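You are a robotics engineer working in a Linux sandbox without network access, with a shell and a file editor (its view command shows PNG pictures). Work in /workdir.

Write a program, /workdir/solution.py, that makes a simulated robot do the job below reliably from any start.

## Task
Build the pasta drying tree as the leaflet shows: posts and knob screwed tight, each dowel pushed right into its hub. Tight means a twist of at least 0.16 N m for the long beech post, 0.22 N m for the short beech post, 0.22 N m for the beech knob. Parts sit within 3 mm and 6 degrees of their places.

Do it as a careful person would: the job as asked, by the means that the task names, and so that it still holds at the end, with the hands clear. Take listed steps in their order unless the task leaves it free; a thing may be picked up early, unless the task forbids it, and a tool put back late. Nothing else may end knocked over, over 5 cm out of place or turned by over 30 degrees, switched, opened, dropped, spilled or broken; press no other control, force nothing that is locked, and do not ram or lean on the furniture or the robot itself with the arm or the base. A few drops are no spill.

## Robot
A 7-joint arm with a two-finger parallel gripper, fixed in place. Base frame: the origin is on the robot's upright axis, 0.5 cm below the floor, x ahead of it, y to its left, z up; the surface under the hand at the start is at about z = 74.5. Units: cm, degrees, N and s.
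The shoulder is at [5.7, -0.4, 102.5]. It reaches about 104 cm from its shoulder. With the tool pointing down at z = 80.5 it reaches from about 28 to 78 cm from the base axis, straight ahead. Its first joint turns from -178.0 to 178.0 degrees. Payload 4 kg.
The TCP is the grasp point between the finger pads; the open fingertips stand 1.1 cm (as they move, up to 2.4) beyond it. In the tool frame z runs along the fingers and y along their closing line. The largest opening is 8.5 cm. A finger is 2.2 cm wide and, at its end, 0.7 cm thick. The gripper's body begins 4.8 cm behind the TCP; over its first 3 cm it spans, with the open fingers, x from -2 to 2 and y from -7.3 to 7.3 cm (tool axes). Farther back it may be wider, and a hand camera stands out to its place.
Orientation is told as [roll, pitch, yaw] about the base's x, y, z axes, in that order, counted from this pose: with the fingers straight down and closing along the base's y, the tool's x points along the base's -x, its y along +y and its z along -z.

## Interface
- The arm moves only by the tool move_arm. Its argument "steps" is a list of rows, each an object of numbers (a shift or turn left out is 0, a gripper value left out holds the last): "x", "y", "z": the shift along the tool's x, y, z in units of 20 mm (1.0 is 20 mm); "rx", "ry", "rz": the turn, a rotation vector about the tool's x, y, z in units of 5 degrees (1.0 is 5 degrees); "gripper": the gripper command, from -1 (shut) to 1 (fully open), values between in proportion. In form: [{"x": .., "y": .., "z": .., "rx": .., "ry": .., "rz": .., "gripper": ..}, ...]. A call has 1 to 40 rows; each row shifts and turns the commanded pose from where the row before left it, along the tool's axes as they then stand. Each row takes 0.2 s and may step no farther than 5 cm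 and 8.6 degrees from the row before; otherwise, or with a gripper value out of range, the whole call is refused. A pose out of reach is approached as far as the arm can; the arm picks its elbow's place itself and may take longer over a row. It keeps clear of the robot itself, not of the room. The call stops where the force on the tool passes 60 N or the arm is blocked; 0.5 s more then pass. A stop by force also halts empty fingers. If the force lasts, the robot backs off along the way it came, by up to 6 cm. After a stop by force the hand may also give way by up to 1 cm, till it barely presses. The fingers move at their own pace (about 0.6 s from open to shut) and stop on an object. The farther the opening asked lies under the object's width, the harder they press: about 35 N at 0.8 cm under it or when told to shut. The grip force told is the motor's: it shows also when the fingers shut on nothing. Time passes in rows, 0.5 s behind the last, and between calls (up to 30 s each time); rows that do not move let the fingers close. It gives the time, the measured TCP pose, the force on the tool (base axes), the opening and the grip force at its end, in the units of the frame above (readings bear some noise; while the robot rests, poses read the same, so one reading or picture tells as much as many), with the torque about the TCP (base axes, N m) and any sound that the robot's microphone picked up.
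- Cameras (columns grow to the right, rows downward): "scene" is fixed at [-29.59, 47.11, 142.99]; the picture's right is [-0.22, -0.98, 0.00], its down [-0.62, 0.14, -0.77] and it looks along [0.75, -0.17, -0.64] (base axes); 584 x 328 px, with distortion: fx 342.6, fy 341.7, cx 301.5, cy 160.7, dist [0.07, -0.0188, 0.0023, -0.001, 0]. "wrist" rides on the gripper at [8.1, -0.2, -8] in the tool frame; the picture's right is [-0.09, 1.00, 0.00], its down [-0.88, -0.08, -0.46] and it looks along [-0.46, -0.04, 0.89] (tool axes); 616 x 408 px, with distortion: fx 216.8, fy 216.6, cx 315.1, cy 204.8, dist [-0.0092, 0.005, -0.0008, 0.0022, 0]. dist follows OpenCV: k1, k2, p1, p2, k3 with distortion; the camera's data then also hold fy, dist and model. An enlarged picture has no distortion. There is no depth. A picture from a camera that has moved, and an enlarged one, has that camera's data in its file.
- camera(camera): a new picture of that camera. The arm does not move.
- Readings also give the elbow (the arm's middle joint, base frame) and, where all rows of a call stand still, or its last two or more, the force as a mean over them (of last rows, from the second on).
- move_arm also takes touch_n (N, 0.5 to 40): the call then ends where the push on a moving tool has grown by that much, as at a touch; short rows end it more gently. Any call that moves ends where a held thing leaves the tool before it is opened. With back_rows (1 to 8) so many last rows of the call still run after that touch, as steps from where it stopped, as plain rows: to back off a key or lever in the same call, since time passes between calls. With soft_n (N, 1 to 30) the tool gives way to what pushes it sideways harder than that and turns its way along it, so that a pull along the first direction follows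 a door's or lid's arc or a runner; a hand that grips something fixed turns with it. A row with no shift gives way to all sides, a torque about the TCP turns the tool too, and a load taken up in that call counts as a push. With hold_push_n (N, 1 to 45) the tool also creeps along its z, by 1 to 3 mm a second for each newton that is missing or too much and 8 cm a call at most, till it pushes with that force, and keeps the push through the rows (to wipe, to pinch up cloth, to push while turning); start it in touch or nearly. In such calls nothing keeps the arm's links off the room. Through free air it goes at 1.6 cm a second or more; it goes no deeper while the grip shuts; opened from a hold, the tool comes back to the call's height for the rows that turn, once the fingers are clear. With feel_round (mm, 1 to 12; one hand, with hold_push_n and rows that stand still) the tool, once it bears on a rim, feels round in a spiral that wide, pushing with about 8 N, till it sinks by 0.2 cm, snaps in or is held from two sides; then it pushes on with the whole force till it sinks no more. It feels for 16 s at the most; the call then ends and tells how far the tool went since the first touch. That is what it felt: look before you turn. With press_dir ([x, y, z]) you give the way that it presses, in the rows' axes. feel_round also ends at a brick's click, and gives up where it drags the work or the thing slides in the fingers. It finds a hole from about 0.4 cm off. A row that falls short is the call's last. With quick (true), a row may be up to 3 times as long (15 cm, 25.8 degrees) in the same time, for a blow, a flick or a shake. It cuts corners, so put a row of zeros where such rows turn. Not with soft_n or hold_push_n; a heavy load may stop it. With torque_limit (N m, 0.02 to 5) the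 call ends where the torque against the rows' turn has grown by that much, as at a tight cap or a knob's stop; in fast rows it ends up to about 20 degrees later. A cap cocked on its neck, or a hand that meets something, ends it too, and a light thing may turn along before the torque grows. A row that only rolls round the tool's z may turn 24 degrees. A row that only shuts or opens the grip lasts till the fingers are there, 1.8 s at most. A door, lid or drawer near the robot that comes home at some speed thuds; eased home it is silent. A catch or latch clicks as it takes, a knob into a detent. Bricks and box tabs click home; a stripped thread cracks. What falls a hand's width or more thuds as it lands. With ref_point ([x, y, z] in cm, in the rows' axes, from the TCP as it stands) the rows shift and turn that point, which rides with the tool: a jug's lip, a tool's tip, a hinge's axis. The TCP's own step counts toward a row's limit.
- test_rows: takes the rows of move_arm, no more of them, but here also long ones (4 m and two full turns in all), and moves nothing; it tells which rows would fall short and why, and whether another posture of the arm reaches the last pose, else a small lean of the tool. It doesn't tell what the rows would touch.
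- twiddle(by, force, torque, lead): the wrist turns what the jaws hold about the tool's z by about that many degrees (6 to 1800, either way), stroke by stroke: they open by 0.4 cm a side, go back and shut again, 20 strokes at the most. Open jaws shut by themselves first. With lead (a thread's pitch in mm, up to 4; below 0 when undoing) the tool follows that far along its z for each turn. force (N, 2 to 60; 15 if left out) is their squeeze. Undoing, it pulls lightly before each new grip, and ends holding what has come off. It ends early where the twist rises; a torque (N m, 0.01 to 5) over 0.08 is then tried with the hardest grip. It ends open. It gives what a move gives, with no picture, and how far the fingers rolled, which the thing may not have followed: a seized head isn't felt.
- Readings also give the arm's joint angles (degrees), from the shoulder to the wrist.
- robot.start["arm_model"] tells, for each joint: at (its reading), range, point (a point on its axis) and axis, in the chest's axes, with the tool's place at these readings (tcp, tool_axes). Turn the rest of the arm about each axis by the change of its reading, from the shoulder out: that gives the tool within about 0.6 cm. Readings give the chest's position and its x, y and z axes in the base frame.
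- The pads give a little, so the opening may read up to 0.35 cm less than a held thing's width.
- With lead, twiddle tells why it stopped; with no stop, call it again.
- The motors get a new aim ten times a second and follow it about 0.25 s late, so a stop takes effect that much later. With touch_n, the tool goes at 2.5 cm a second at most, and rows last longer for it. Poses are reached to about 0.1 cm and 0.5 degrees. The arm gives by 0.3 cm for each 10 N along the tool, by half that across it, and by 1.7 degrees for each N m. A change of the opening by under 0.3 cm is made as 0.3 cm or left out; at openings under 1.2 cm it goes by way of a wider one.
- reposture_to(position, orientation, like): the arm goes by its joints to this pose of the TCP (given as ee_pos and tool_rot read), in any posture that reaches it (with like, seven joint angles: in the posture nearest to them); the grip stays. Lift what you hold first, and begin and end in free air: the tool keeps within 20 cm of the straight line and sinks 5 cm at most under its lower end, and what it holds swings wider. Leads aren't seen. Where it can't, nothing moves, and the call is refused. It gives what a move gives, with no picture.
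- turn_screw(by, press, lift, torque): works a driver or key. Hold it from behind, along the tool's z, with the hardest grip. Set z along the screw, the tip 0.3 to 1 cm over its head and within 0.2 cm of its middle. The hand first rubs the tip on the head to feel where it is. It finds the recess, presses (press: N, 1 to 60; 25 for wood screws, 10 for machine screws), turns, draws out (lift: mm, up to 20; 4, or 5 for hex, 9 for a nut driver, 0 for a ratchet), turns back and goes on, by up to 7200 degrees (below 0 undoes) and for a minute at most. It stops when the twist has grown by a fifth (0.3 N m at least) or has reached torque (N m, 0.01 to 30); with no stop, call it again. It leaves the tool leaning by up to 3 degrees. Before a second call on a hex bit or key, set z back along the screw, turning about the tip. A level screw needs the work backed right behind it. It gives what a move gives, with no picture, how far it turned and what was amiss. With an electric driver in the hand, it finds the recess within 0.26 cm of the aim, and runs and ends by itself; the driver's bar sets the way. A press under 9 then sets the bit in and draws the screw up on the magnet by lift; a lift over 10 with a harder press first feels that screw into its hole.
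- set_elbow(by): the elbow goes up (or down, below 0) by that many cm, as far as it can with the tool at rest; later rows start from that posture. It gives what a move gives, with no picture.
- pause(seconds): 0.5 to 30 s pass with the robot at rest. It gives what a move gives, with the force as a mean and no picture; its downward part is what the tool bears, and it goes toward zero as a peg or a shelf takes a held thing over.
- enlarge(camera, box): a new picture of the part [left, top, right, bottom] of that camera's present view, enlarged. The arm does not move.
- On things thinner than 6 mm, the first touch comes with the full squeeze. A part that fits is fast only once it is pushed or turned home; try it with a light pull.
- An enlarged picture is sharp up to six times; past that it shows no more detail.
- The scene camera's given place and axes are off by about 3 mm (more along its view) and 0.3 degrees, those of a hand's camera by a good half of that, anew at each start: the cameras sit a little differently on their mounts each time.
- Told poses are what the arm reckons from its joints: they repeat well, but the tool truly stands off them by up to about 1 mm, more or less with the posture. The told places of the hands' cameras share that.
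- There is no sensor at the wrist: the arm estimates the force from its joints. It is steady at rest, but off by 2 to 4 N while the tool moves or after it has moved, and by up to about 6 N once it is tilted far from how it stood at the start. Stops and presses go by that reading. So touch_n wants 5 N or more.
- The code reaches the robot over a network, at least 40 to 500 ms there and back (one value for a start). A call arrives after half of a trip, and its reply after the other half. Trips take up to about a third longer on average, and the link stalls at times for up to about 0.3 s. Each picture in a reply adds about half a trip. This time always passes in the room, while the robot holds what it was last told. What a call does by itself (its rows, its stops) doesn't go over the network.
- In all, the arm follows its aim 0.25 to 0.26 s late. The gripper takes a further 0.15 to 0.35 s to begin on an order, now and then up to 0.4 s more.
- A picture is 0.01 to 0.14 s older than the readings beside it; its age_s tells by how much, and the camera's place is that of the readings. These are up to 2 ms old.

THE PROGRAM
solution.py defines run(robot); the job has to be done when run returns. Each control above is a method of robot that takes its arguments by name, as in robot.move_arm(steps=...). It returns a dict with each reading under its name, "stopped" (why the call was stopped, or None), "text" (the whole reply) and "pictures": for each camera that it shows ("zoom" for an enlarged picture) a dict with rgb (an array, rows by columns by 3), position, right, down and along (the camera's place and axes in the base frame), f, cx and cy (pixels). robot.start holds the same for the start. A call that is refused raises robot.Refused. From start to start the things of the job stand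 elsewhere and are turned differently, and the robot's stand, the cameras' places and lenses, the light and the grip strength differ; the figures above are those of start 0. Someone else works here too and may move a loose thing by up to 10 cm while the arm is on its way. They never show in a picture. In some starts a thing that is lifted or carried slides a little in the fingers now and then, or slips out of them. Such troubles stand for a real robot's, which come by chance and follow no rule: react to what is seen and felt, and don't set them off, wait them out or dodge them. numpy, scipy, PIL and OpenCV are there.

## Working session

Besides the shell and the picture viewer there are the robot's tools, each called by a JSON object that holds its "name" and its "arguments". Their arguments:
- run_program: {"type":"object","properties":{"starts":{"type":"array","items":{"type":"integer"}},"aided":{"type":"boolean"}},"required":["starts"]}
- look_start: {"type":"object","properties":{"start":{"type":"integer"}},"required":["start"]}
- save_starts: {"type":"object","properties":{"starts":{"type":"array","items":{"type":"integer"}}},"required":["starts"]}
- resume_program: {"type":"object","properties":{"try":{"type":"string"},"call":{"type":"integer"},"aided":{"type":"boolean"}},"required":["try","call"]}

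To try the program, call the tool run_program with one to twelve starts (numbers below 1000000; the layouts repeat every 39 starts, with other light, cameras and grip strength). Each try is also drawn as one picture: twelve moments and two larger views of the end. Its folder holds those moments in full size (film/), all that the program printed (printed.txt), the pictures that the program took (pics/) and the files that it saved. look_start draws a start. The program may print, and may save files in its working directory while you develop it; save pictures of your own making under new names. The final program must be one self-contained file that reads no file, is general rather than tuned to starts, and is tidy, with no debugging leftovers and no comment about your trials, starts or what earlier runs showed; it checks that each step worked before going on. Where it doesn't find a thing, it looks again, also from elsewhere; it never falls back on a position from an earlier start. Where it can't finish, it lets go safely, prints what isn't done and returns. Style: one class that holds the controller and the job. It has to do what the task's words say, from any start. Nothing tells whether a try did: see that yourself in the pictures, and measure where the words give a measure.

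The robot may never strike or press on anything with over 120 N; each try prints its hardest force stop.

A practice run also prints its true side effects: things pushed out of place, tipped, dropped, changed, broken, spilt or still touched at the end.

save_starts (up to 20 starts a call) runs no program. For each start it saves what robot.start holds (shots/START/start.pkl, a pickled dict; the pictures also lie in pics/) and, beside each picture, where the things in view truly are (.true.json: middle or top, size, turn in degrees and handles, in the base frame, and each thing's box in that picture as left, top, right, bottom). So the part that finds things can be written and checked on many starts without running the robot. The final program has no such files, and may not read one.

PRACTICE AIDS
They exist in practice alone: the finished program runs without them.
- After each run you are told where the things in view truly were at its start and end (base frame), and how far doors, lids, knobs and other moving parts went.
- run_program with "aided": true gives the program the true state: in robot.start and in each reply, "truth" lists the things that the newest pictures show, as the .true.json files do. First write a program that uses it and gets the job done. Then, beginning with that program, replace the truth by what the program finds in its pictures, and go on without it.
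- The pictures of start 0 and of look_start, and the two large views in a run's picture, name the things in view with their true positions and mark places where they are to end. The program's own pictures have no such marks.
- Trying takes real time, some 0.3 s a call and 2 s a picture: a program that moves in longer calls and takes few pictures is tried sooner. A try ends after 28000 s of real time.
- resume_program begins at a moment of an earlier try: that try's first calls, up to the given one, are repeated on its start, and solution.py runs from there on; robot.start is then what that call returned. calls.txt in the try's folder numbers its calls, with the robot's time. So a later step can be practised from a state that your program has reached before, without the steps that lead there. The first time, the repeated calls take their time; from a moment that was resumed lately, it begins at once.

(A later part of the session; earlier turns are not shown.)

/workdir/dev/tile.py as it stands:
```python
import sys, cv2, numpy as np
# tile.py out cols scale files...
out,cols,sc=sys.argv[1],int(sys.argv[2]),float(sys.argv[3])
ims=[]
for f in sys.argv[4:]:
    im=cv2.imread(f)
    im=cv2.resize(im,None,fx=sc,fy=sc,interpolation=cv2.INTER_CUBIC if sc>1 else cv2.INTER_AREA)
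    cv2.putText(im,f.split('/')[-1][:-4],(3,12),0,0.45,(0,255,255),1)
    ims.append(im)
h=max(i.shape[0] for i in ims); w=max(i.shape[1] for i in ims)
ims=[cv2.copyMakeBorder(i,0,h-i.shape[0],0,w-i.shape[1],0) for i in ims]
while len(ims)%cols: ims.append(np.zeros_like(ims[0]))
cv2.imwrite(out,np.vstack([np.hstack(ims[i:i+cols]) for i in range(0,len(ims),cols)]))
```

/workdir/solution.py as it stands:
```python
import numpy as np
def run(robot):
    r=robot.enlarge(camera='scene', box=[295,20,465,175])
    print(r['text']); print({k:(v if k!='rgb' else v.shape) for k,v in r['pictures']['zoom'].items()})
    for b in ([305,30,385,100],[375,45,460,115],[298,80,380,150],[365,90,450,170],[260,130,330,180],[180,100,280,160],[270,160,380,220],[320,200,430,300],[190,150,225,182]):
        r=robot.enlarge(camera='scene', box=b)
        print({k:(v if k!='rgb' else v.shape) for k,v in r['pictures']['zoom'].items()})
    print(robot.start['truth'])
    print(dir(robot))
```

View /workdir/view/a.png

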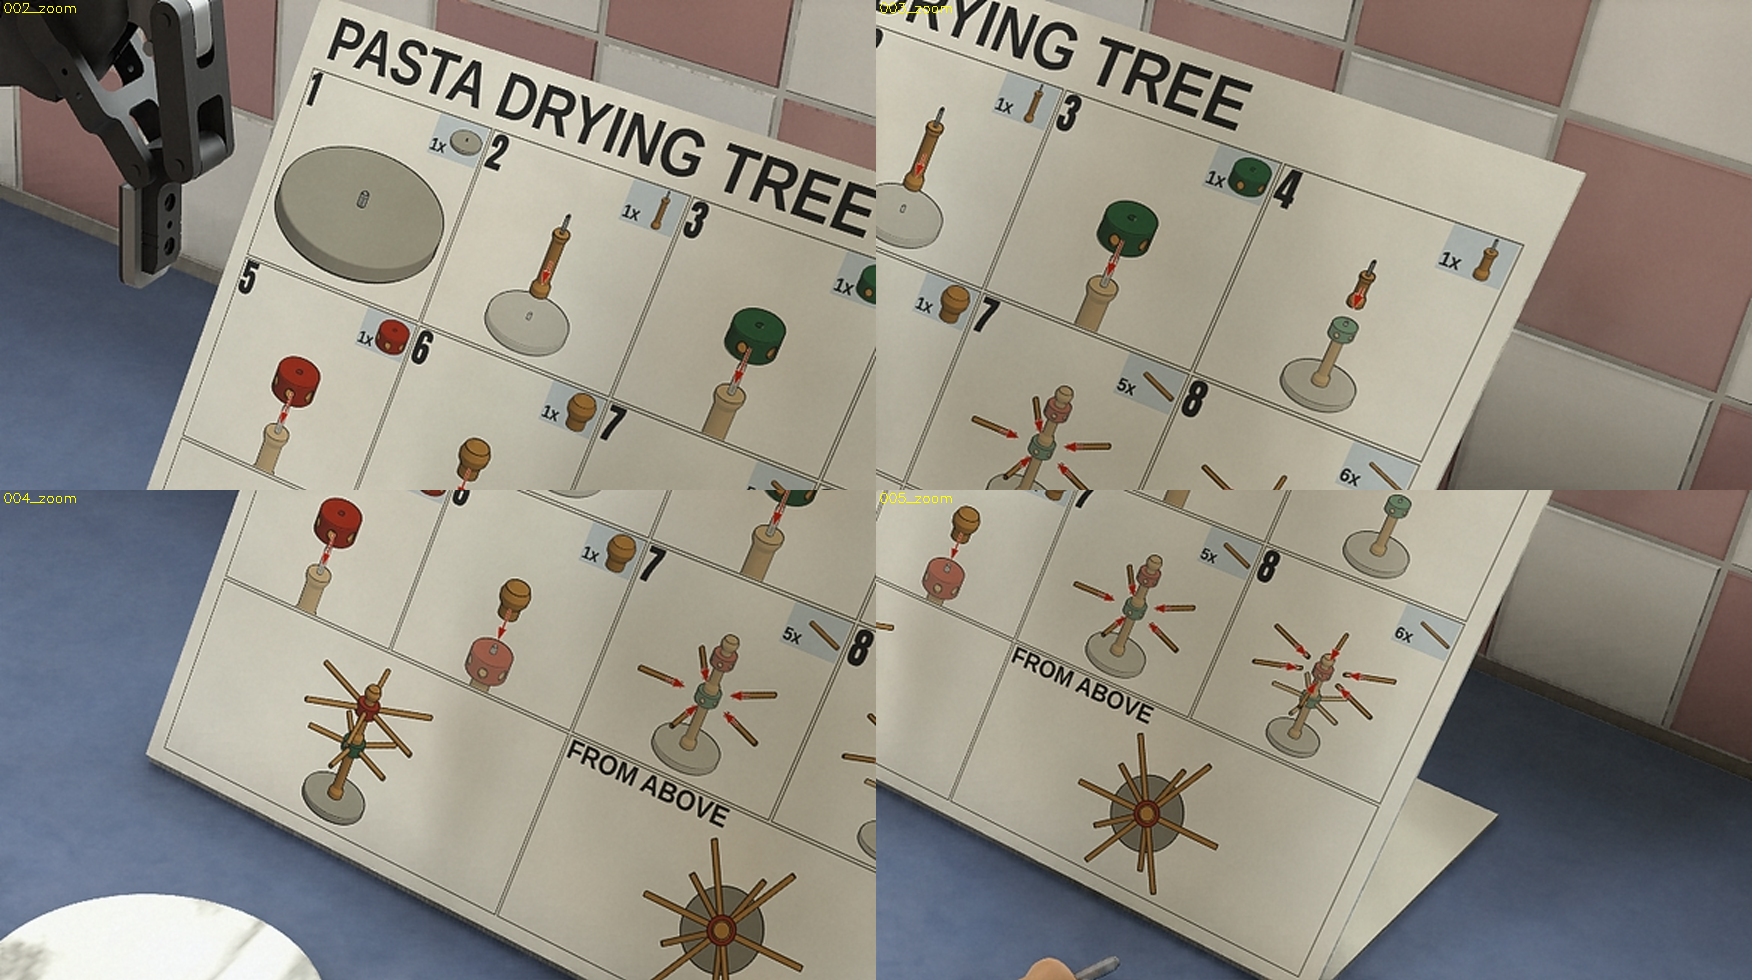

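View /workdir/view/b.png

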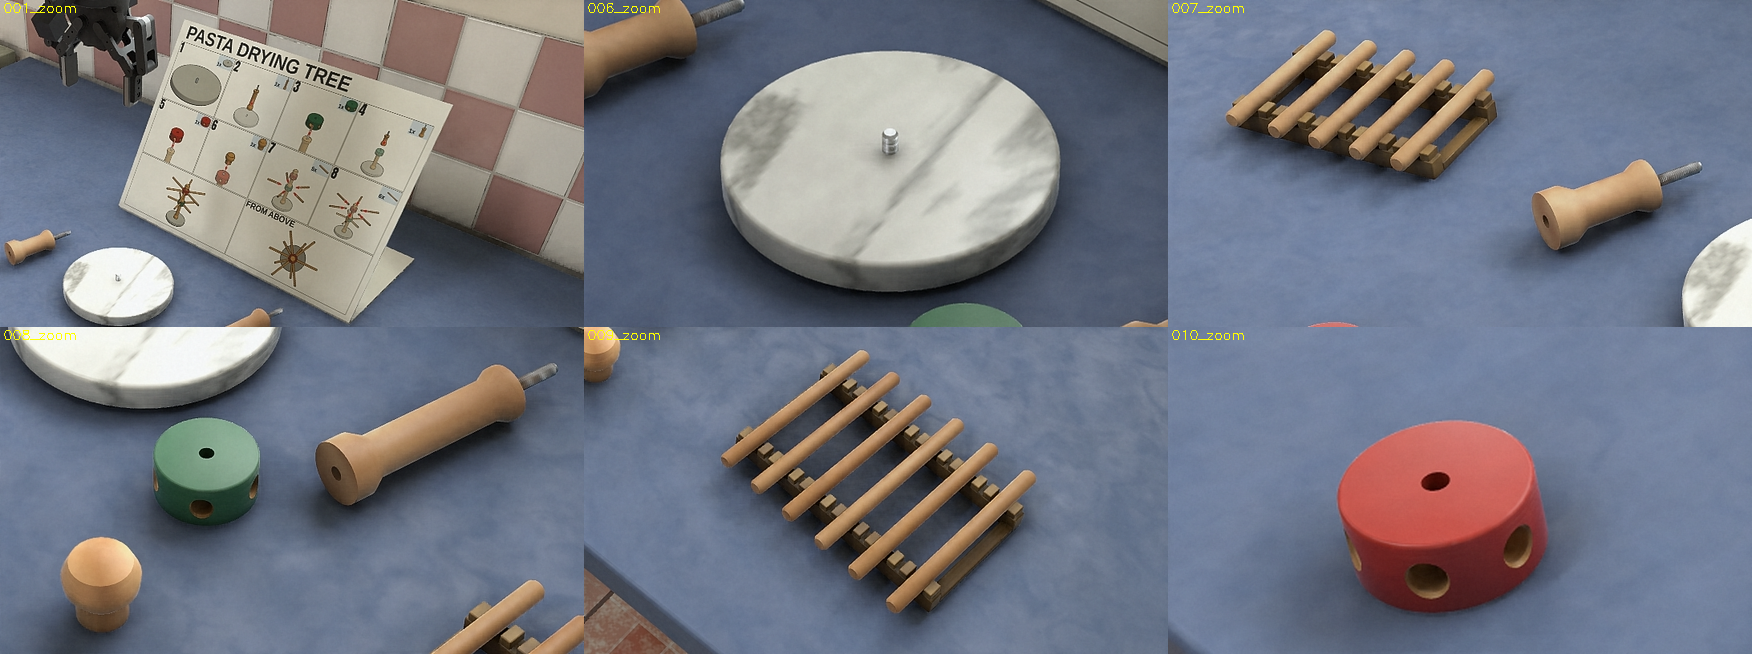

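```bash
cd /workdir; cat > dev/stats.py <<'E'
import json, pickle, numpy as np
for s in range(39):
    d=pickle.load(open(f'shots/{s}/start.pkl','rb'))
    T=json.load(open(f'shots/{s}/pics/000_scene.true.json'))['things']
    g=lambda n:[t for t in T if t['name']==n]
    b=g('marble base')[0]; c=np.array(b['centre'][:2]); sh=np.array([6,0.])
    a=np.arctan2(*(c-sh)[::-1]); R=np.array([[np.cos(a),np.sin(a)],[-np.sin(a),np.cos(a)]])
    def rel(n):
        x=g(n)
        if not x: return '   none    '
        p=R@(np.mean([t['centre'][:2] for t in x],0)-c); return f'({p[0]:4.0f},{p[1]:4.0f})'
    cam=R@(d['pictures']['scene']['position'][:2]-c)
    print(f"{s:2d} r={np.linalg.norm(c-sh):.0f} az={np.degrees(a):4.0f} yaw={(b['yaw']+90-np.degrees(a)+180)%360-180:4.0f} D={b['size'][0]} z={b['foot_top_z'][0]} sh={d['chest position'][2]:.0f}",'LP',rel('long beech post'),'SP',rel('short beech post'),'G',rel('green hub'),'R',rel('red hub'),'sd',rel('short dowel'),len(g('short dowel')),'ld',rel('long dowel'),len(g('long dowel')),'cam',cam.round(0),round(d['pictures']['scene']['position'][2]),round(d['pictures']['scene']['f']), set(t['name'] for t in T)-{'marble base','long beech post','short beech post','green hub','red hub','short dowel','long dowel'} or '')
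E
python3 dev/stats.py
```

```text
 0 r=60 az=  45 yaw= -20 D=18.2 z=74.5 sh=102 LP (   2,  19) SP (  -1, -18) G ( -18,  11) R ( -24, -17) sd ( -15,  27) 5 ld ( -10, -39) 6 cam [-52.  59.] 143 343 
 1 r=56 az=  57 yaw=-172 D=17.6 z=74.9 sh=102 LP (  18,  -4) SP (   8,  17) G (  -8,  19) R ( -13, -13) sd (   6,  37) 5 ld (   2, -34) 6 cam [10. 85.] 143 334 
 2 r=57 az=  36 yaw= -11 D=15.8 z=74.9 sh=102 LP (  16,  -1) SP (  10,  22) G (   1, -14) R (  -9, -17) sd ( -10,  33) 5 ld (   6, -36) 6 cam [-21.  77.] 152 350 
 3 r=37 az=   8 yaw=-101 D=17.6 z=74.0 sh=102 LP (  14,  12) SP (   9, -17) G (  -4, -21) R (   4,  13) sd (  14,  31) 5 ld (   4, -40) 6 cam [-13.  59.] 159 322 
 4 r=70 az=  49 yaw=-134 D=16.1 z=74.1 sh=102 LP (   6,  24) SP (   2, -15) G ( -26, -11) R ( -27,   5) sd ( -19,  26) 5 ld ( -13, -36) 6 cam [-40.  42.] 168 308 
 5 r=46 az=  -6 yaw=   8 D=16.3 z=74.0 sh=102 LP (   4, -19) SP (  -1,  16) G (  -8, -12) R ( -23,  16) sd (  -6,  36) 5 ld ( -12, -37) 6 cam [-63. -59.] 146 353 
 6 r=57 az= -17 yaw=-169 D=17.3 z=74.9 sh=102 LP ( -13,  17) SP (  12,  -9) G ( -25,  11) R ( -16,  -5) sd (  -8,  39) 5 ld (  -7, -35) 6 cam [-81.  32.] 155 437 
 7 r=42 az=   2 yaw= -12 D=16.6 z=73.2 sh=102 LP (   2, -18) SP (  18,  -5) G (  -7, -18) R (  -3,  13) sd (   2,  27) 5 ld (  17, -38) 6 cam [-21. -58.] 165 338 
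 8 r=49 az=  45 yaw=  86 D=17.2 z=73.4 sh=102 LP (  22,   6) SP (  20, -10) G (   1, -16) R (   4,  18) sd (  -0,  32) 5 ld (  11, -37) 6 cam [-31. 102.] 166 442 
 9 r=53 az=  38 yaw= -74 D=16.6 z=73.6 sh=102 LP (  -2,  20) SP (  20,  -5) G ( -18, -13) R ( -16,   7) sd (  -1,  37) 5 ld (   6, -35) 6 cam [-42.  60.] 151 343 
10 r=49 az=  31 yaw= -11 D=17.2 z=74.0 sh=102 LP (   8, -12) SP (  18,  20) G ( -18,   1) R (  -5,  20) sd (  11,  34) 5 ld (   3, -34) 6 cam [-32. -57.] 161 309 
11 r=65 az=  45 yaw= -77 D=17.2 z=74.0 sh=102 LP (   2,  21) SP ( -11, -15) G ( -26,   5) R ( -23,  13) sd (  -4,  40) 5 ld ( -11, -32) 6 cam [-64. -48.] 148 353 
12 r=58 az=  39 yaw=   7 D=17.2 z=73.3 sh=102 LP (   3,  20) SP ( -13, -11) G ( -14, -23) R ( -23, -11) sd ( -10,  25) 5 ld (   3, -37) 6 cam [ -8. -73.] 157 294 
13 r=67 az=  58 yaw=   0 D=17.4 z=74.8 sh=102 LP (  -5, -19) SP (  -3,  16) G ( -26,  -8) R ( -20,   9) sd (  -6,  35) 5 ld ( -22, -28) 6 cam [-37.  76.] 193 438 
14 r=63 az=  54 yaw= 173 D=17.8 z=73.9 sh=102 LP (   6,  18) SP (  -6, -20) G ( -14,  14) R ( -16,   3) sd (  -6,  35) 5 ld (  -2, -40) 6 cam [-72. -73.] 179 455 
15 r=48 az=  61 yaw=   1 D=16.0 z=74.3 sh=102 LP (  18,  -0) SP (   4, -25) G (  -3, -16) R ( -19, -12) sd (   6,  28) 5 ld (  -8, -40) 6 cam [-36.  90.] 173 433 
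16 r=56 az=  42 yaw=  10 D=17.4 z=73.3 sh=102 LP (   7,  17) SP (  12, -13) G (  -7,  18) R ( -16, -13) sd (  -1,  35) 5 ld (  -2, -33) 6 cam [-91. 108.] 186 446 
17 r=62 az=  47 yaw= -32 D=18.2 z=73.0 sh=102 LP (   4, -19) SP (   4,  16) G ( -15,   7) R ( -18,  -1) sd (   3,  30) 5 ld (  -8, -41) 6 cam [-65. -65.] 188 430 
18 r=55 az=  53 yaw=   9 D=18.2 z=74.8 sh=102 LP (   6,  13) SP (  12, -12) G (   1, -19) R ( -12,  13) sd (  -7,  36) 5 ld (   4, -39) 6 cam [-53.  54.] 154 367 
19 r=51 az=   9 yaw= -18 D=16.1 z=73.1 sh=102 LP (  -9,  13) SP (   2, -22) G ( -21, -15) R ( -21,  12) sd (   1,  33) 5 ld ( -12, -33) 6 cam [-60. -74.] 185 442 
20 r=45 az=  -7 yaw=  -7 D=16.5 z=74.2 sh=102 LP (   8, -15) SP (   7,  16) G (  -7, -24) R ( -15,  13) sd (   3,  35) 5 ld (   9, -36) 6 cam [-31. -65.] 153 339 
21 r=51 az=   0 yaw= -20 D=16.8 z=73.7 sh=102 LP (   1,  19) SP (   7, -25) G (  -9, -18) R ( -22,   5) sd (  -8,  31) 5 ld ( -16, -38) 6 cam [-47. -74.] 143 314 
22 r=58 az=  43 yaw=  14 D=18.3 z=73.9 sh=102 LP (   2, -17) SP (  16,  19) G ( -18, -15) R (  -5,  13) sd (  -9,  36) 5 ld (   3, -36) 6 cam [-60.  54.] 149 349 
23 r=45 az= -23 yaw=  14 D=16.0 z=74.8 sh=102 LP (  13,  -7) SP (  -0,  15) G (  -1, -16) R ( -20,  16) sd (  -4,  33) 5 ld (   6, -33) 6 cam [  7. -56.] 170 331 
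24 r=62 az=  40 yaw= -17 D=17.2 z=74.7 sh=102 LP (  -4,  17) SP (  -1, -19) G ( -26,   5) R ( -11, -16) sd ( -17,  35) 5 ld ( -13, -34) 6 cam [-34. -68.] 156 308 
25 r=48 az=   6 yaw=-104 D=17.5 z=73.7 sh=102 LP (   1,  13) SP (   3, -19) G ( -19,  11) R ( -11, -21) sd (   0,  32) 5 ld (  -8, -38) 6 cam [-29.  43.] 168 313 
26 r=56 az=  40 yaw=-163 D=17.5 z=73.0 sh=102 LP (  14,  14) SP (  18,  -5) G (  -2, -20) R ( -15,   6) sd (   9,  32) 5 ld (  -8, -40) 6 cam [-43.  67.] 144 406 
27 r=63 az=  56 yaw=-176 D=15.8 z=73.4 sh=102 LP (  -0, -14) SP (   1,  16) G ( -12, -18) R ( -21,   2) sd (  -7,  36) 5 ld (  -7, -33) 6 cam [-31.  71.] 153 327 
28 r=53 az=  52 yaw=-108 D=17.5 z=74.3 sh=102 LP (   1,  21) SP (  -1, -17) G ( -17,   9) R ( -13, -18) sd (  -3,  37) 5 ld (  -8, -35) 6 cam [-40.  68.] 150 351 
29 r=50 az=   4 yaw=-175 D=18.3 z=74.0 sh=102 LP (  -0,  17) SP (  -5, -22) G ( -18,  13) R ( -22, -17) sd (   9,  32) 5 ld ( -18, -37) 6 cam [-23.  63.] 164 343 
30 r=70 az=  52 yaw= 100 D=15.8 z=73.1 sh=102 LP ( -20,   3) SP (  -6, -19) G ( -23, -15) R ( -22,  13) sd (  -2,  26) 5 ld ( -21, -36) 6 cam [-41. -58.] 163 297 
31 r=45 az=  -6 yaw=  -1 D=15.7 z=73.2 sh=102 LP (  -1, -19) SP (  13,  17) G ( -16,  -1) R (  -8,  18) sd (  -8,  33) 5 ld (  -9, -38) 6 cam [-55. -69.] 140 373 
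32 r=35 az=  -6 yaw= -69 D=17.9 z=73.6 sh=102 LP (  16,   1) SP (  15, -23) G (   1, -21) R (   5,  18) sd (  -2,  34) 5 ld (  15, -38) 6 cam [-40.  62.] 150 352 
33 r=38 az= -13 yaw=-166 D=16.6 z=73.0 sh=102 LP (  11,  30) SP (  16,   8) G (  11,  -9) R (  -6, -17) sd (  -9,  41) 5 ld (  18, -29) 6 cam [-51.  52.] 155 320 
34 r=53 az=  -2 yaw=  86 D=16.9 z=74.9 sh=102 LP ( -11, -13) SP (  -5,  17) G ( -19,   4) R ( -22, -22) sd ( -16,  29) 5 ld (   3, -32) 6 cam [-50.  52.] 153 334 
35 r=57 az=  40 yaw= -87 D=17.7 z=74.4 sh=102 LP (   5,  29) SP (  -5, -19) G ( -15, -12) R ( -19,  16) sd (  -9,  39) 5 ld (  -2, -33) 6 cam [-32.  82.] 144 331 
36 r=50 az=   3 yaw=-104 D=17.2 z=73.8 sh=102 LP (  -3,  17) SP (   2, -20) G ( -14,  -6) R ( -22,  -5) sd (   5,  32) 5 ld ( -12, -34) 6 cam [-53.  41.] 166 442 
37 r=55 az=  39 yaw=  18 D=16.1 z=74.9 sh=102 LP (   7,  16) SP (   6, -19) G ( -19, -13) R ( -13,  21) sd (   7,  30) 5 ld (   8, -37) 6 cam [-52.  42.] 156 399 
38 r=53 az=  48 yaw=  79 D=17.0 z=75.0 sh=102 LP (   5,  18) SP (  15, -23) G ( -20,  -2) R ( -13,  16) sd (  -4,  33) 5 ld (  -1, -37) 6 cam [-10. -76.] 157 302 
```

View /workdir/view/sheet_scene_18.png

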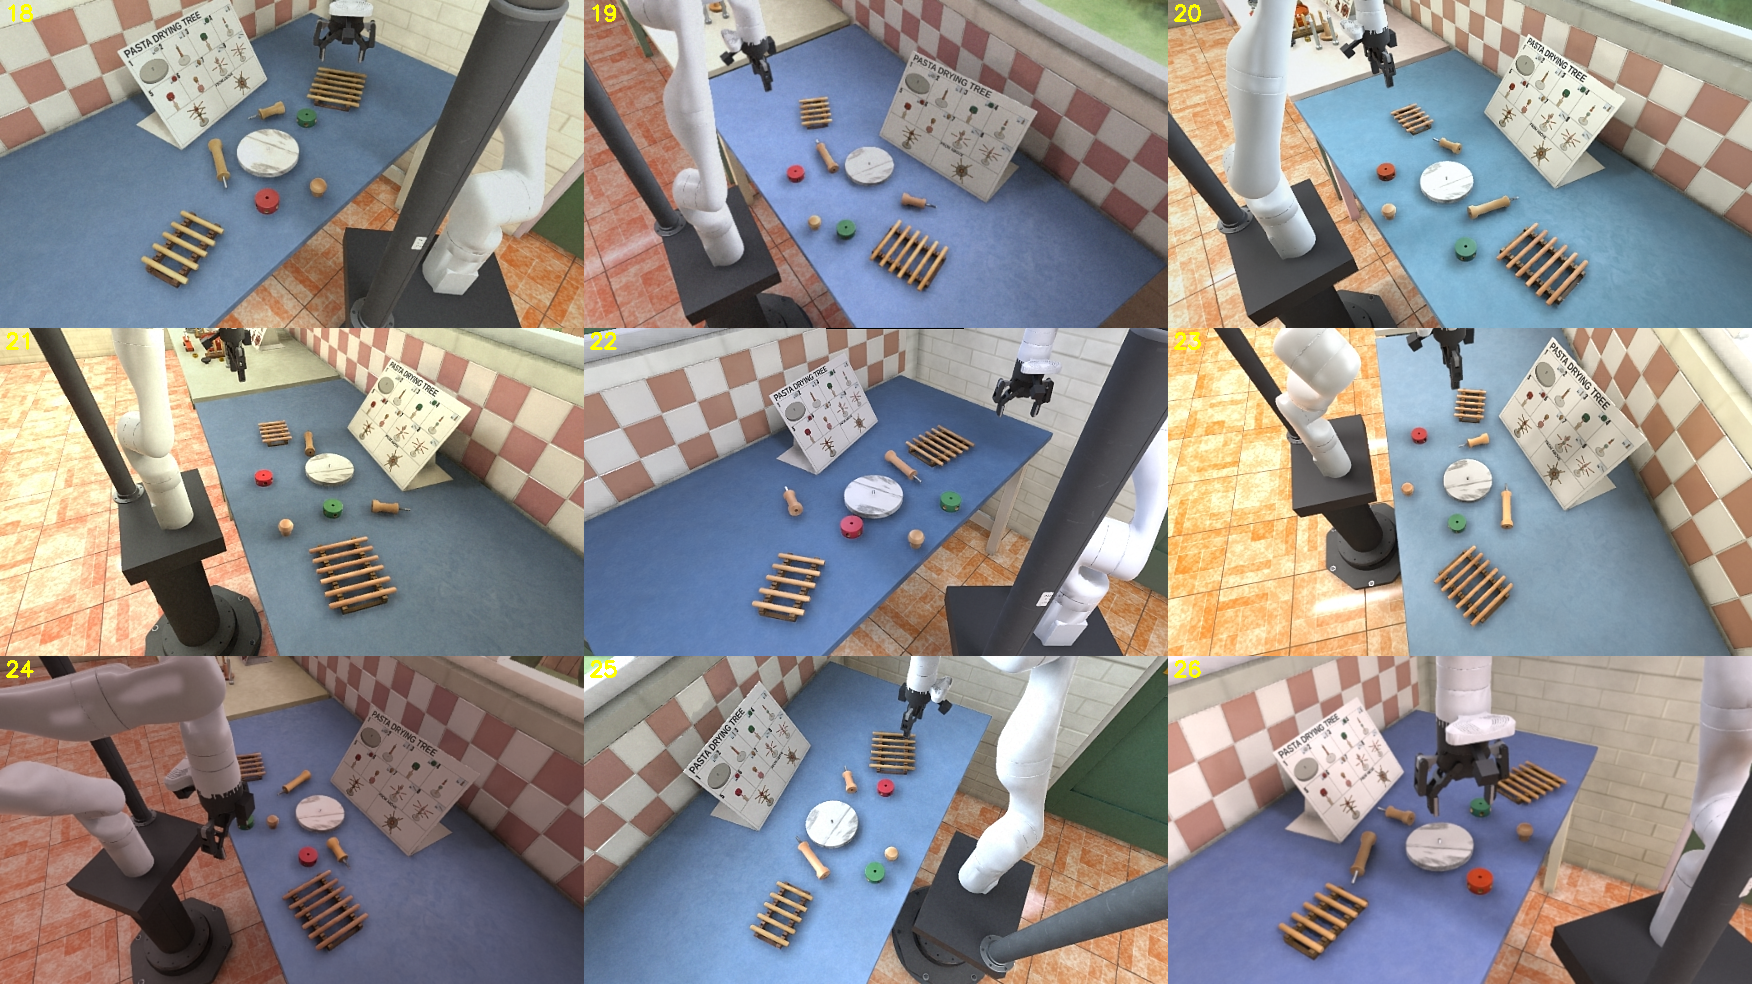

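View /workdir/view/sheet_scene_27.png

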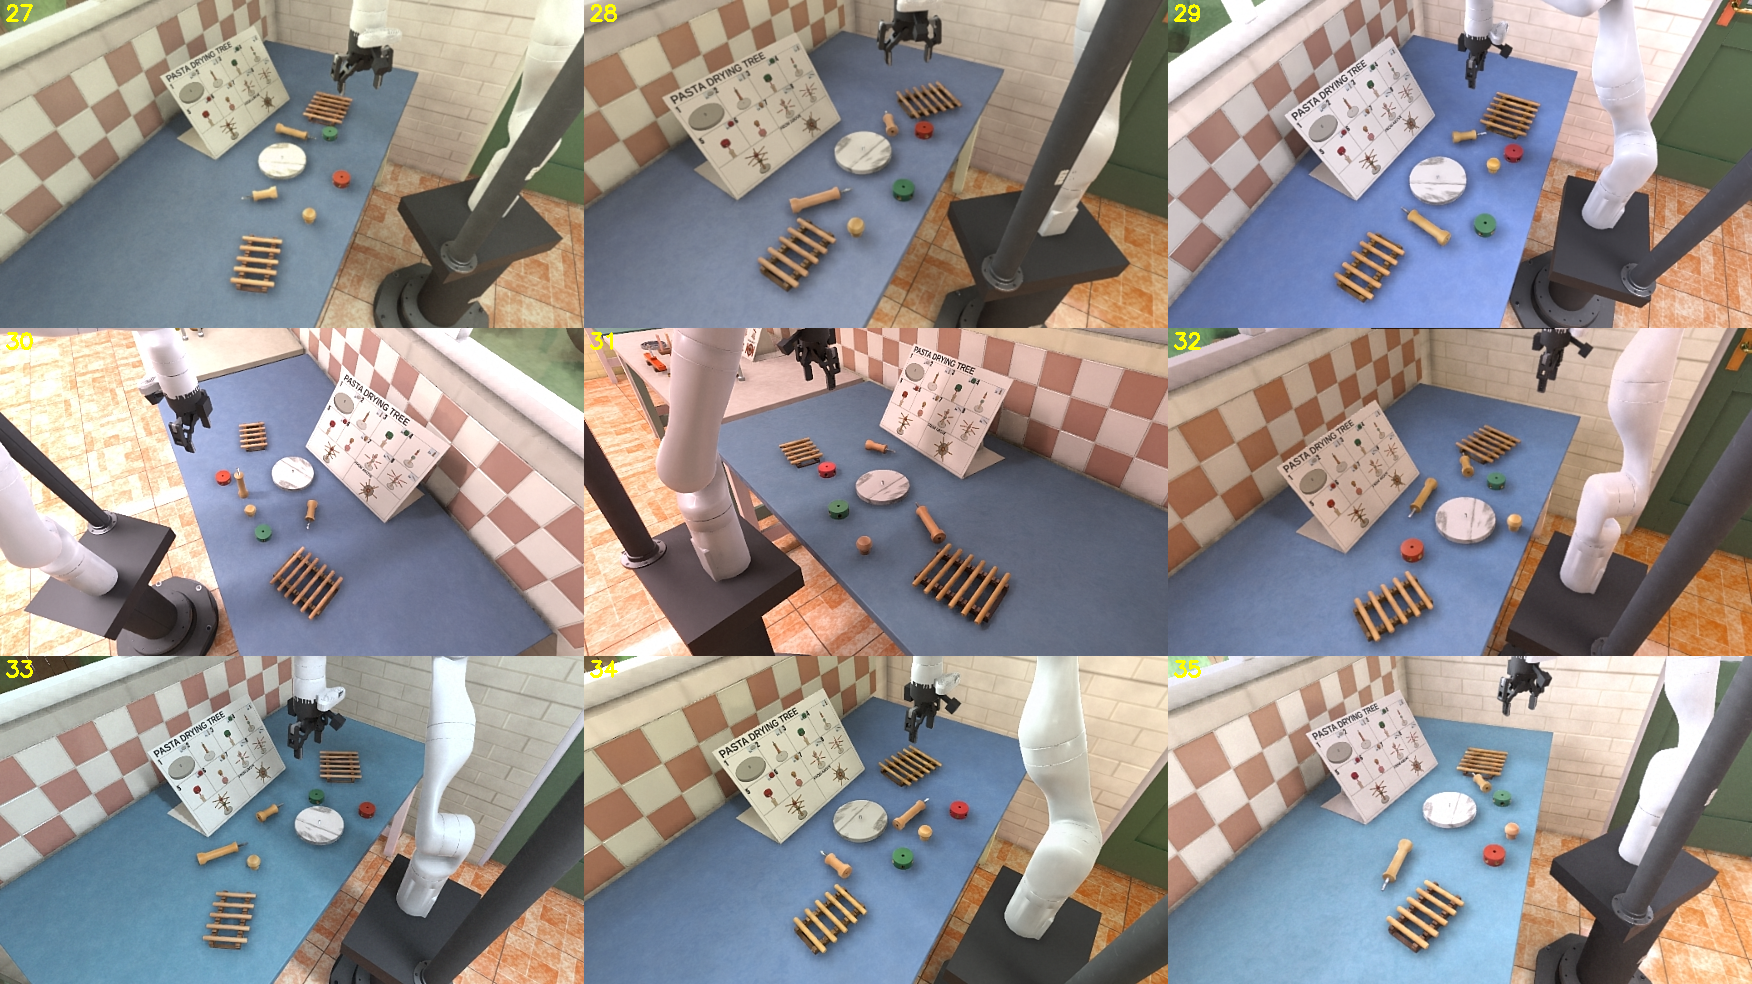

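```bash
cd /workdir; cat > dev/stats2.py <<'E'
import json, pickle, numpy as np
for s in range(39):
    d=pickle.load(open(f'shots/{s}/start.pkl','rb'))
    T=json.load(open(f'shots/{s}/pics/000_scene.true.json'))['things']
    g=lambda n:[t for t in T if t['name']==n]
    sh=np.array([6,0.])
    from scipy.spatial.transform import Rotation as Ro
    R=Ro.from_euler('xyz',d['tool_rot'],degrees=True).as_matrix()@np.diag([-1,1,-1.])
    w=d['pictures']['wrist']
    rr=lambda n:[round(np.linalg.norm(np.array(t['centre'][:2])-sh)) for t in g(n)]
    print(s,[g(n)[0]['tilt'] for n in ('long beech post','short beech post','green hub','red hub')], rr('long beech post'),rr('short beech post'),rr('green hub'),rr('red hub'),min(rr('short dowel')),max(rr('short dowel')),min(rr('long dowel')),max(rr('long dowel')),(R.T@(w['position']-d['ee_pos'])).round(1),(R.T@w['along']).round(2),(R.T@w['right']).round(2)[0],round(w['f']),np.round(d['joint angles']).astype(int), round(d['tool_rot'][2]))
E
python3 dev/stats2.py
```

```text
0 [91, 92, 0, 0] [65] [62] [44] [40] 49 58 56 71 [ 8.1 -0.3 -8. ] [-0.46 -0.04  0.89] -0.09 217 [-34  38 -68  80  35  85 147] 0
1 [91, 92, 0, 0] [75] [66] [52] [45] 73 73 64 71 [ 8.1  0.2 -8.4] [-0.45 -0.05  0.89] 0.02 210 [ 73  20   0  89   0  71 107] 0
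2 [91, 92, 0, 0] [73] [71] [60] [52] 53 63 72 75 [ 8.1  0.4 -8.1] [-0.49 -0.01  0.87] -0.02 201 [ -7  24 -45  81  17  82 142] 0
3 [91, 92, 0, 0] [52] [49] [39] [43] 56 64 56 60 [ 7.7  0.3 -8.3] [-0.39 -0.03  0.92] -0.01 266 [ -21   14   20  101   -5   66 -138] 0
4 [91, 92, 0, 0] [80] [74] [46] [44] 58 59 67 70 [ 7.7  0.4 -8. ] [-0.46 -0.01  0.89] -0.05 202 [ 32  16 -12  92   3  72 136] 0
5 [91, 92, 0, 0] [54] [48] [40] [28] 52 57 45 56 [ 8.1  0.1 -8.2] [-0.49 -0.07  0.87] -0.12 192 [  18   19   33   81  -11   83 -164] 0
6 [91, 92, 0, 0] [48] [70] [35] [42] 61 66 53 70 [ 8.   0.2 -8.1] [-0.38 -0.01  0.92] -0.09 240 [ -60   18    3   91   -1   71 -117] 0
7 [91, 92, 0, 0] [47] [60] [39] [41] 51 53 63 77 [ 7.5 -0.2 -8.5] [-0.48  0.06  0.88] -0.03 177 [ 41  18  -2  80   1  83 137] 0
8 [91, 92, 0, 0] [70] [69] [52] [55] 58 59 69 73 [ 8.1 -0.6 -8.1] [-0.36 -0.03  0.93] 0.03 228 [-36  38 -62  86  34  77 151] 0
9 [91, 92, 0, 0] [55] [73] [38] [38] 59 70 64 73 [ 7.4 -0.1 -8.5] [-0.36 -0.01  0.93] -0.03 218 [-26  35 -57  78  29  82 150] 0
10 [91, 92, 0, 0] [58] [70] [31] [48] 68 70 58 67 [ 7.9  0.1 -8.6] [-0.41  0.03  0.91] 0.1 217 [ 74  18   1  79   0  83 107] 0
11 [91, 92, 0, 0] [70] [56] [39] [44] 68 78 60 66 [ 7.3  0.5 -8.2] [-0.42  0.05  0.91] 0.04 254 [ 77  19   0  86   0  75 102] 0
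12 [91, 92, 0, 0] [65] [47] [50] [37] 50 59 71 72 [ 8.4 -0.7 -8.5] [-0.42 -0.06  0.91] -0.08 191 [-37  25 -66  84  23  85 151] 0
13 [91, 92, 0, 0] [65] [65] [42] [48] 67 74 48 58 [ 8.3  0.4 -8.3] [-0.44  0.02  0.9 ] 0.01 172 [ 28  17 -15  94   5  70 136] 0
14 [91, 92, 0, 0] [71] [60] [50] [46] 66 69 68 78 [ 7.6  0.4 -8.4] [-0.48 -0.03  0.88] 0.07 207 [94 20 -4 87  1 73 82] 0
15 [91, 92, 0, 0] [66] [57] [47] [31] 61 62 49 63 [ 7.3  0.2 -8.3] [-0.44  0.04  0.9 ] 0.06 202 [  3  16 -33  84   8  82 144] 0
16 [91, 92, 0, 0] [65] [69] [51] [42] 61 68 61 65 [ 8.2  0.1 -8.7] [-0.42  0.02  0.91] -0.08 195 [  3  20 -33  93  11  71 142] 0
17 [91, 92, 0, 0] [69] [68] [48] [44] 67 77 64 73 [ 7.8 -0.5 -8. ] [-0.5   0.    0.87] 0.02 242 [ 59  13   0  88   0  79 121] 0
18 [91, 92, 0, 0] [62] [68] [59] [45] 58 63 63 78 [ 7.8  0.1 -8.5] [-0.36 -0.05  0.93] -0.09 220 [ 16  28 -24  75  11  79 140] 0
19 [91, 92, 0, 0] [44] [58] [34] [33] 56 67 45 58 [ 8.1 -0.5 -8.1] [-0.43  0.02  0.9 ] 0.05 202 [ 47  16  -3  91   1  73 131] 0
20 [91, 92, 0, 0] [55] [54] [45] [32] 56 62 59 70 [ 7.9  0.1 -8. ] [-0.49 -0.05  0.87] 0.01 189 [ -1  24 -40  88  16  74 139] 0
21 [91, 92, 0, 0] [56] [63] [46] [29] 49 58 48 57 [ 7.7  0.3 -8.7] [-0.41  0.04  0.91] -0.06 212 [ 36  16  -8  92   2  72 136] 0
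22 [91, 92, 0, 0] [63] [77] [43] [55] 61 61 68 75 [ 7.8 -0.5 -8.1] [-0.35 -0.01  0.94] -0.03 196 [-30  35 -53  80  28  79 157] 0
23 [91, 92, 0, 0] [59] [47] [47] [30] 49 56 54 69 [ 7.7 -0.5 -8.7] [-0.49 -0.06  0.87] 0.01 228 [121 -43  78  85  43 102 144] 0
24 [91, 92, 0, 0] [60] [63] [36] [53] 52 61 54 65 [ 7.4  0.4 -8.2] [-0.47 -0.05  0.88] 0.06 224 [124 -43  79  88  43  99 140] 0
25 [91, 92, 0, 0] [51] [54] [30] [42] 54 61 48 62 [ 7.8 -0.2 -8.2] [-0.43  0.03  0.9 ] -0.07 202 [ -24   22   18   92   -7   67 -136] 0
26 [91, 92, 0, 0] [71] [74] [58] [42] 70 76 60 65 [ 8.   0.1 -8.7] [-0.4  -0.03  0.92] 0.01 223 [ 68  17   0  82   0  81 112] 0
27 [91, 92, 0, 0] [65] [67] [54] [42] 65 69 62 68 [ 8.1  0.2 -8.7] [-0.47  0.02  0.88] 0.04 191 [ 56  14   0  86   0  81 124] 0
28 [91, 92, 0, 0] [58] [55] [37] [44] 58 67 57 58 [ 7.6 -0.6 -8.7] [-0.39 -0.06  0.92] -0.01 212 [ 45  14  -3  82   1  83 132] 0
29 [91, 92, 0, 0] [52] [50] [34] [33] 63 72 44 55 [ 7.4 -0.5 -8.4] [-0.49 -0.07  0.87] -0.05 190 [   1   29   40   80  -18   77 -141] 0
30 [0, 92, 0, 0] [50] [67] [50] [49] 68 77 56 67 [ 7.8  0.1 -8.6] [-0.46  0.04  0.88] -0.05 211 [ 55  15   1  83   0  82 126] 0
31 [91, 92, 0, 0] [49] [61] [30] [42] 45 54 47 59 [ 7.2 -0.  -8.1] [-0.36  0.01  0.93] 0.05 201 [-28  25 -64  91  23  78 142] 0
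32 [91, 92, 0, 0] [51] [55] [42] [44] 41 53 59 68 [ 8.1 -0.5 -8. ] [-0.37  0.01  0.93] -0.03 212 [ -53   15    0   83    0   82 -128] 0
33 [91, 92, 0, 0] [58] [54] [50] [36] 49 52 56 71 [ 7.9  0.2 -8.1] [-0.41 -0.01  0.91] -0.02 239 [119 -45  79  91  44  97 142] 0
34 [91, 92, 0, 0] [44] [51] [34] [38] 44 52 63 68 [ 7.5  0.3 -8.2] [-0.37  0.03  0.93] -0.07 200 [  -3   28   37   80  -17   78 -140] 0
35 [91, 92, 0, 0] [68] [56] [43] [41] 57 68 60 70 [ 8.  -0.7 -8.6] [-0.38  0.07  0.92] -0.06 196 [-13  23 -51  83  18  83 142] 0
36 [91, 92, 0, 0] [50] [56] [37] [28] 63 65 47 56 [ 8.1 -0.1 -8.2] [-0.4  -0.01  0.92] 0.01 229 [ -15   28   27   81  -13   74 -138] 0
37 [91, 92, 0, 0] [64] [64] [38] [47] 67 70 66 80 [ 7.7  0.2 -8.3] [-0.37 -0.05  0.93] -0.05 190 [-42  45 -81  84  44  88 143] 0
38 [91, 92, 0, 0] [60] [72] [34] [43] 54 64 62 67 [ 7.5  0.5 -8.5] [-0.49  0.06  0.87] 0.01 213 [-34  25 -64  90  22  80 148] 0
```

```bash
cd /workdir; cat > dev/lib0.py <<'E'
import numpy as np, cv2, time, pickle
from scipy.spatial.transform import Rotation as Rot
np.set_printoptions(precision=2, suppress=True, linewidth=200)
DOWN = np.diag([-1.0, 1.0, -1.0])
UP = np.array([0,0,1.0])
def unit(v): v=np.asarray(v,float); return v/np.linalg.norm(v)
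def turn(axis,deg): return Rot.from_rotvec(unit(axis)*np.radians(deg)).as_matrix()
def heading(d): return np.array([np.cos(np.radians(d)),np.sin(np.radians(d)),0])
def frame(z,x):
    z=unit(z); x=unit(x-z*(z@x)); return np.column_stack([x,np.cross(z,x),z])
class Arm:
    def __init__(s,robot):
        s.robot=robot; s.take(robot.start); s.log=[]
    def take(s,r):
        s.last=r
        if 'ee_pos' in r:
            s.p=np.array(r['ee_pos']); s.R=Rot.from_euler('xyz',r['tool_rot'],degrees=True).as_matrix()@DOWN
            s.q=np.array(r['joint angles']); s.w=r['gripper_width']; s.F=np.array(r['contact_force'])
        return r
    def show(s,tag=''):
        r=s.last
        std=('clock','ee_pos','tool_rot','contact_force','moment','gripper_width','gripper_force','joint angles','elbow','chest')
        extra=[l for l in r['text'].split('\n') if not l.startswith(std)]
        print(tag,'t',r['clock'],'p',r['ee_pos'],r['tool_rot'],'F',r['contact_force'],'M',r['moment'],'w',r['gripper_width'],r['gripper_force'],'q',np.round(r['joint angles']).astype(int),r['stopped'] or '',extra or '',list(r.get('pictures',{})) or '')
    def rows(s,poses,step=4.5,ang=8.0,grip=None):
        p,R=s.p,s.R; out=[]
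        for p1,R1 in poses:
            rv=Rot.from_matrix(R.T@R1).as_rotvec()
            n=max(1,int(np.ceil(max(np.linalg.norm(p1-p)/step,np.degrees(np.linalg.norm(rv))/ang))))
            d=(p1-p)/n; dR=Rot.from_rotvec(rv/n).as_matrix()
            for i in range(n):
                t=R.T@d/2; a=np.degrees(rv/n)/5
                row=dict(zip(('x','y','z','rx','ry','rz'),map(float,(*t,*a))))
                if grip is not None: row['gripper']=float(np.clip(grip/4.25-1,-1,1))
                out.append(row); R=R@dR
            p=p1
        return out
    def go(s,p,R=None,step=4.5,ang=8.0,grip=None,**kw):
        rows=s.rows([(np.array(p,float),s.R if R is None else R)],step,ang,grip)
        for i in range(0,len(rows),40):
            r=s.take(s.robot.move_arm(steps=rows[i:i+40],**kw))
            if r['stopped']: break
        return r
    def grip(s,w): return s.take(s.robot.move_arm(steps=[{'gripper':float(np.clip(w/4.25-1,-1,1))}]))
    def thing(s,name,r=None): return [t for t in (r or s.robot.start)['truth'] if t['name']==name]
    def cam(s,name='wrist'): return s.robot.camera(camera=name)
    def zoom(s,cam,P,rad):
        c=dict(s.cam0[cam])
        if cam=='wrist':
            c['position']=s.p+s.R@s.R0.T@(c['position']-s.p0)
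            for k in ('right','down','along'): c[k]=s.R@s.R0.T@c[k]
        d=np.array(P)-c['position']; z=d@c['along']
        u=c['cx']+c['f']*(d@c['right'])/z; v=c['cy']+c['f']*(d@c['down'])/z; h=c['f']*rad/z
        return s.robot.enlarge(camera=cam,box=[float(x) for x in (u-h,v-h,u+h,v+h)])
    def cams(s):
        pics=s.robot.start.get('pictures',{})
        s.cam0={c:(pics[c] if c in pics else s.cam(c)['pictures'][c]) for c in ('wrist','scene')}; s.p0=s.p; s.R0=s.R
E
cat > dev/e1.py <<'E'
def run(robot):
    a=Arm(robot); a.cams(); out={}
    t=time.time()
    Rf=turn(UP,150)@DOWN
    Rf=turn(UP,120)@DOWN
    a.go(a.p,Rf); a.show('turn'); print(time.time()-t)
    Rf=turn(UP,180)@DOWN
    for name,rad in (('long beech post',7),('short beech post',6),('marble base',9),('green hub',4)):
        th=a.thing(name)[0]; c=np.array(th['centre'])
        t=time.time()
        a.go(c+[-8,0,14],Rf); a.show(name); print(time.time()-t)
        t=time.time()
        out[name]=(a.last,a.cam(),a.zoom('wrist',c,rad)); print(time.time()-t)
    for i in range(3):
        a.take(robot.move_arm(steps=[{'x':0.05}])); a.show('small')
    a.take(robot.move_arm(steps=[{}])); a.show('none')
    a.take(robot.pause(seconds=1)); a.show('pause')
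    for w in (6,3,1.2,0):
        a.grip(w); a.show('grip'); out[w]=(a.last,a.cam(),a.zoom('scene',a.p+[0,0,8],14))
    print(robot.test_rows(steps=[{'x':20}])['text'])
    print(robot.test_rows(steps=[{'x':20}]).keys())
    pickle.dump(out,open('e1.pkl','wb'))
E
cat dev/lib0.py dev/e1.py > solution.py
```

```text
(no output)
```

{"name": "run_program", "arguments": {"starts": [5], "aided": true}}

```text
start 5: the program ran to its end; ended at 28 s after 32 calls; force stops 0; side effects: none; picture: runs/005_start5/film.png
truly, at the start (base frame, cm): marble base middle [52.0, -4.9, 75.7], turned -88.0 degrees; green hub middle [42.7, -15.9, 75.4], turned -150.0 degrees; short dowel middle [48.7, 37.5, 75.9], turned -77.0 degrees; short dowel middle [49.5, 34.3, 75.9], turned -77.0 degrees; short dowel middle [50.2, 31.3, 75.9], turned -77.0 degrees; short dowel middle [50.9, 28.4, 75.9], turned -77.0 degrees; short dowel middle [51.6, 25.4, 75.9], turned -77.0 degrees; red hub middle [30.7, 13.4, 75.4], turned 98.0 degrees; long dowel middle [37.5, -32.7, 75.9], turned -102.0 degrees; long dowel middle [36.8, -35.7, 75.9], turned -102.0 degrees; long dowel middle [36.2, -38.7, 75.9], turned -102.0 degrees; long dowel middle [35.5, -41.7, 75.9], turned -102.0 degrees; long dowel middle [34.9, -44.7, 75.9], turned -102.0 degrees; long dowel middle [34.2, -47.9, 75.9], turned -102.0 degrees; long beech post middle [53.6, -24.5, 75.7], turned -20.0 degrees; short beech post middle [52.6, 10.8, 75.7], turned -19.0 degrees
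truly, at the end (base frame, cm): marble base middle [52.0, -4.9, 75.7], turned -88.0 degrees; green hub middle [42.7, -15.9, 75.4], turned -150.0 degrees; short dowel middle [48.7, 37.5, 75.9], turned -77.0 degrees; short dowel middle [49.5, 34.3, 75.9], turned -77.0 degrees; short dowel middle [50.2, 31.3, 75.9], turned -77.0 degrees; short dowel middle [50.9, 28.4, 75.9], turned -77.0 degrees; short dowel middle [51.6, 25.4, 75.9], turned -77.0 degrees; red hub middle [30.7, 13.4, 75.4], turned 98.0 degrees; long dowel middle [37.5, -32.7, 75.9], turned -102.0 degrees; long dowel middle [36.8, -35.7, 75.9], turned -102.0 degrees; long dowel middle [36.2, -38.7, 75.9], turned -102.0 degrees; long dowel middle [35.5, -41.7, 75.9], turned -102.0 degrees; long dowel middle [34.9, -44.7, 75.9], turned -102.0 degrees; long dowel middle [34.2, -47.9, 75.9], turned -102.0 degrees; long beech post middle [53.6, -24.5, 75.7], turned -20.0 degrees; short beech post middle [52.6, 10.8, 75.7], turned -19.0 degrees
7  21   0 111   0  48   8]  ["joints allow a turn about the tool's z of: [250.0, -240.0]"] 
0.7528185844421387
1.338296890258789
green hub t 13.5 p [34.66, -15.79, 89.44] [0.1, 0.0, 180.0] F [-0.7, 0.5, 0.1] M [-0.18, -0.22, 0.04] w 8.51 0.1 q [-26  15   4 121  -1  44  30]  ["joints allow a turn about the tool's z of: [290.0, -230.0]"] 
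0.8835906982421875
1.2203264236450195
small t 15.1 p [34.84, -15.82, 89.43] [0.1, 0.1, 180.0] F [-2.8, -0.2, -1.2] M [-0.09, -0.55, -0.03] w 8.51 0.0 q [-26  15   4 121  -2  44  31]  ["joints allow a turn about the tool's z of: [290.0, -230.0]"] 
small t 15.9 p [34.95, -15.84, 89.4] [0.1, 0.0, 180.0] F [-1.8, -0.2, -0.8] M [-0.18, -0.44, -0.05] w 8.51 0.1 q [-26  15   4 121  -2  44  30]  ["joints allow a turn about the tool's z of: [290.0, -230.0]"] 
small t 16.9 p [34.95, -15.84, 89.39] [0.1, 0.0, 180.0] F [-1.8, -0.2, -0.9] M [-0.18, -0.44, -0.03] w 8.51 0.0 q [-26  15   4 121  -2  44  30]  ["joints allow a turn about the tool's z of: [290.0, -230.0]"] 
none t 17.8 p [34.95, -15.84, 89.4] [0.1, 0.1, 180.0] F [-1.7, -0.2, -0.9] M [-0.19, -0.43, -0.04] w 8.51 0.1 q [-26  15   4 121  -2  44  30]  ['mean force: [-1.76, -0.21, -0.9]', "joints allow a turn about the tool's z of: [290.0, -230.0]"] 
pause t 19.5 p [34.95, -15.84, 89.4] [0.1, 0.0, 180.0] F [-1.7, -0.2, -1.0] M [-0.19, -0.43, -0.05] w 8.51 0.0 q [-26  15   4 121  -2  44  30]  ['mean force: [-1.76, -0.2, -0.94]'] 
grip t 20.8 p [34.95, -15.84, 89.4] [0.1, 0.0, 180.0] F [-1.8, -0.2, -1.0] M [-0.18, -0.43, -0.04] w 6.0 0.1 q [-26  15   4 121  -2  44  30]  ['mean force: [-1.76, -0.17, -0.97]', "joints allow a turn about the tool's z of: [290.0, -230.0]"] 
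grip t 22.7 p [34.95, -15.84, 89.4] [0.1, 0.0, 180.0] F [-1.7, -0.2, -0.9] M [-0.19, -0.42, -0.05] w 2.99 0.0 q [-26  15   4 121  -2  44  30]  ['mean force: [-1.74, -0.2, -0.98]', "joints allow a turn about the tool's z of: [290.0, -230.0]"] 
grip t 24.6 p [34.95, -15.84, 89.4] [0.1, 0.0, 180.0] F [-1.8, -0.2, -1.0] M [-0.18, -0.44, -0.04] w 1.2 0.1 q [-26  15   4 121  -2  44  30]  ['mean force: [-1.76, -0.22, -0.97]', "joints allow a turn about the tool's z of: [290.0, -230.0]"] 
grip t 26.5 p [34.95, -15.84, 89.4] [0.1, 0.0, 180.0] F [-1.8, -0.2, -0.9] M [-0.19, -0.45, -0.04] w 0.0 28.0 q [-26  15   4 121  -2  44  30]  ['mean force: [-1.79, -0.22, -0.96]', "joints allow a turn about the tool's z of: [290.0, -230.0]"] 
every row is in reach
dict_keys(['stopped', 'text', 'every row is in reach', 'truth', 'pictures'])
```

```bash
cd /workdir; head -12 runs/005_start5/printed.txt; ls runs/005_start5 runs/005_start5/pics | grep -v json; P=runs/005_start5/pics; python3 dev/tile.py view/a.png 4 0.75 $(ls $P/*.png | tail -16)
```

```text
turn t 3.7 p [49.99, -4.03, 107.03] [-0.1, 0.0, 120.1] F [-0.9, 0.2, -0.4] M [-0.01, -0.11, -0.05] w 8.51 0.2 q [  2  18  11  81  -4  82 -51]  ["joints allow a turn about the tool's z of: [130.0, -240.0]"] 
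1.5760436058044434
long beech post t 6.0 p [45.52, -24.49, 89.68] [-0.1, -0.2, -179.8] F [-0.6, 0.9, -1.3] M [-0.23, -0.01, -0.18] w 8.51 0.0 q [-30  30   3  96  -2  55  34]  ["joints allow a turn about the tool's z of: [260.0, -200.0]"] 
1.1730260848999023
1.4174482822418213
short beech post t 9.1 p [44.82, 10.83, 89.71] [0.1, 0.3, 179.9] F [0.5, -0.2, 1.1] M [-0.06, 0.0, -0.15] w 8.51 0.1 q [ 14  23  -2 108   1  49 -17]  ["joints allow a turn about the tool's z of: [230.0, -260.0]"] 
1.309992790222168
1.26448392868042
marble base t 11.2 p [43.95, -4.98, 89.71] [0.0, -0.1, 180.0] F [-2.0, 0.9, -0.2] M [-0.34, -0.4, -0.04] w 8.51 0.1 q [ -7  21   0 111   0  48   8]  ["joints allow a turn about the tool's z of: [250.0, -240.0]"] 
0.7528185844421387
1.338296890258789
green hub t 13.5 p [34.66, -15.79, 89.44] [0.1, 0.0, 180.0] F [-0.7, 0.5, 0.1] M [-0.18, -0.22, 0.04] w 8.51 0.1 q [-26  15   4 121  -1  44  30]  ["joints allow a turn about the tool's z of: [290.0, -230.0]"] 
runs/005_start5:
calls.txt
e1.pkl
film
film.png
pics
printed.txt
solution.py

runs/005_start5/pics:
000_scene.png
000_wrist.png
004_wrist.png
005_zoom.png
007_wrist.png
008_zoom.png
011_wrist.png
012_zoom.png
014_wrist.png
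015_zoom.png
023_wrist.png
024_zoom.png
027_wrist.png
028_zoom.png
030_wrist.png
031_zoom.png
033_wrist.png
034_zoom.png
```

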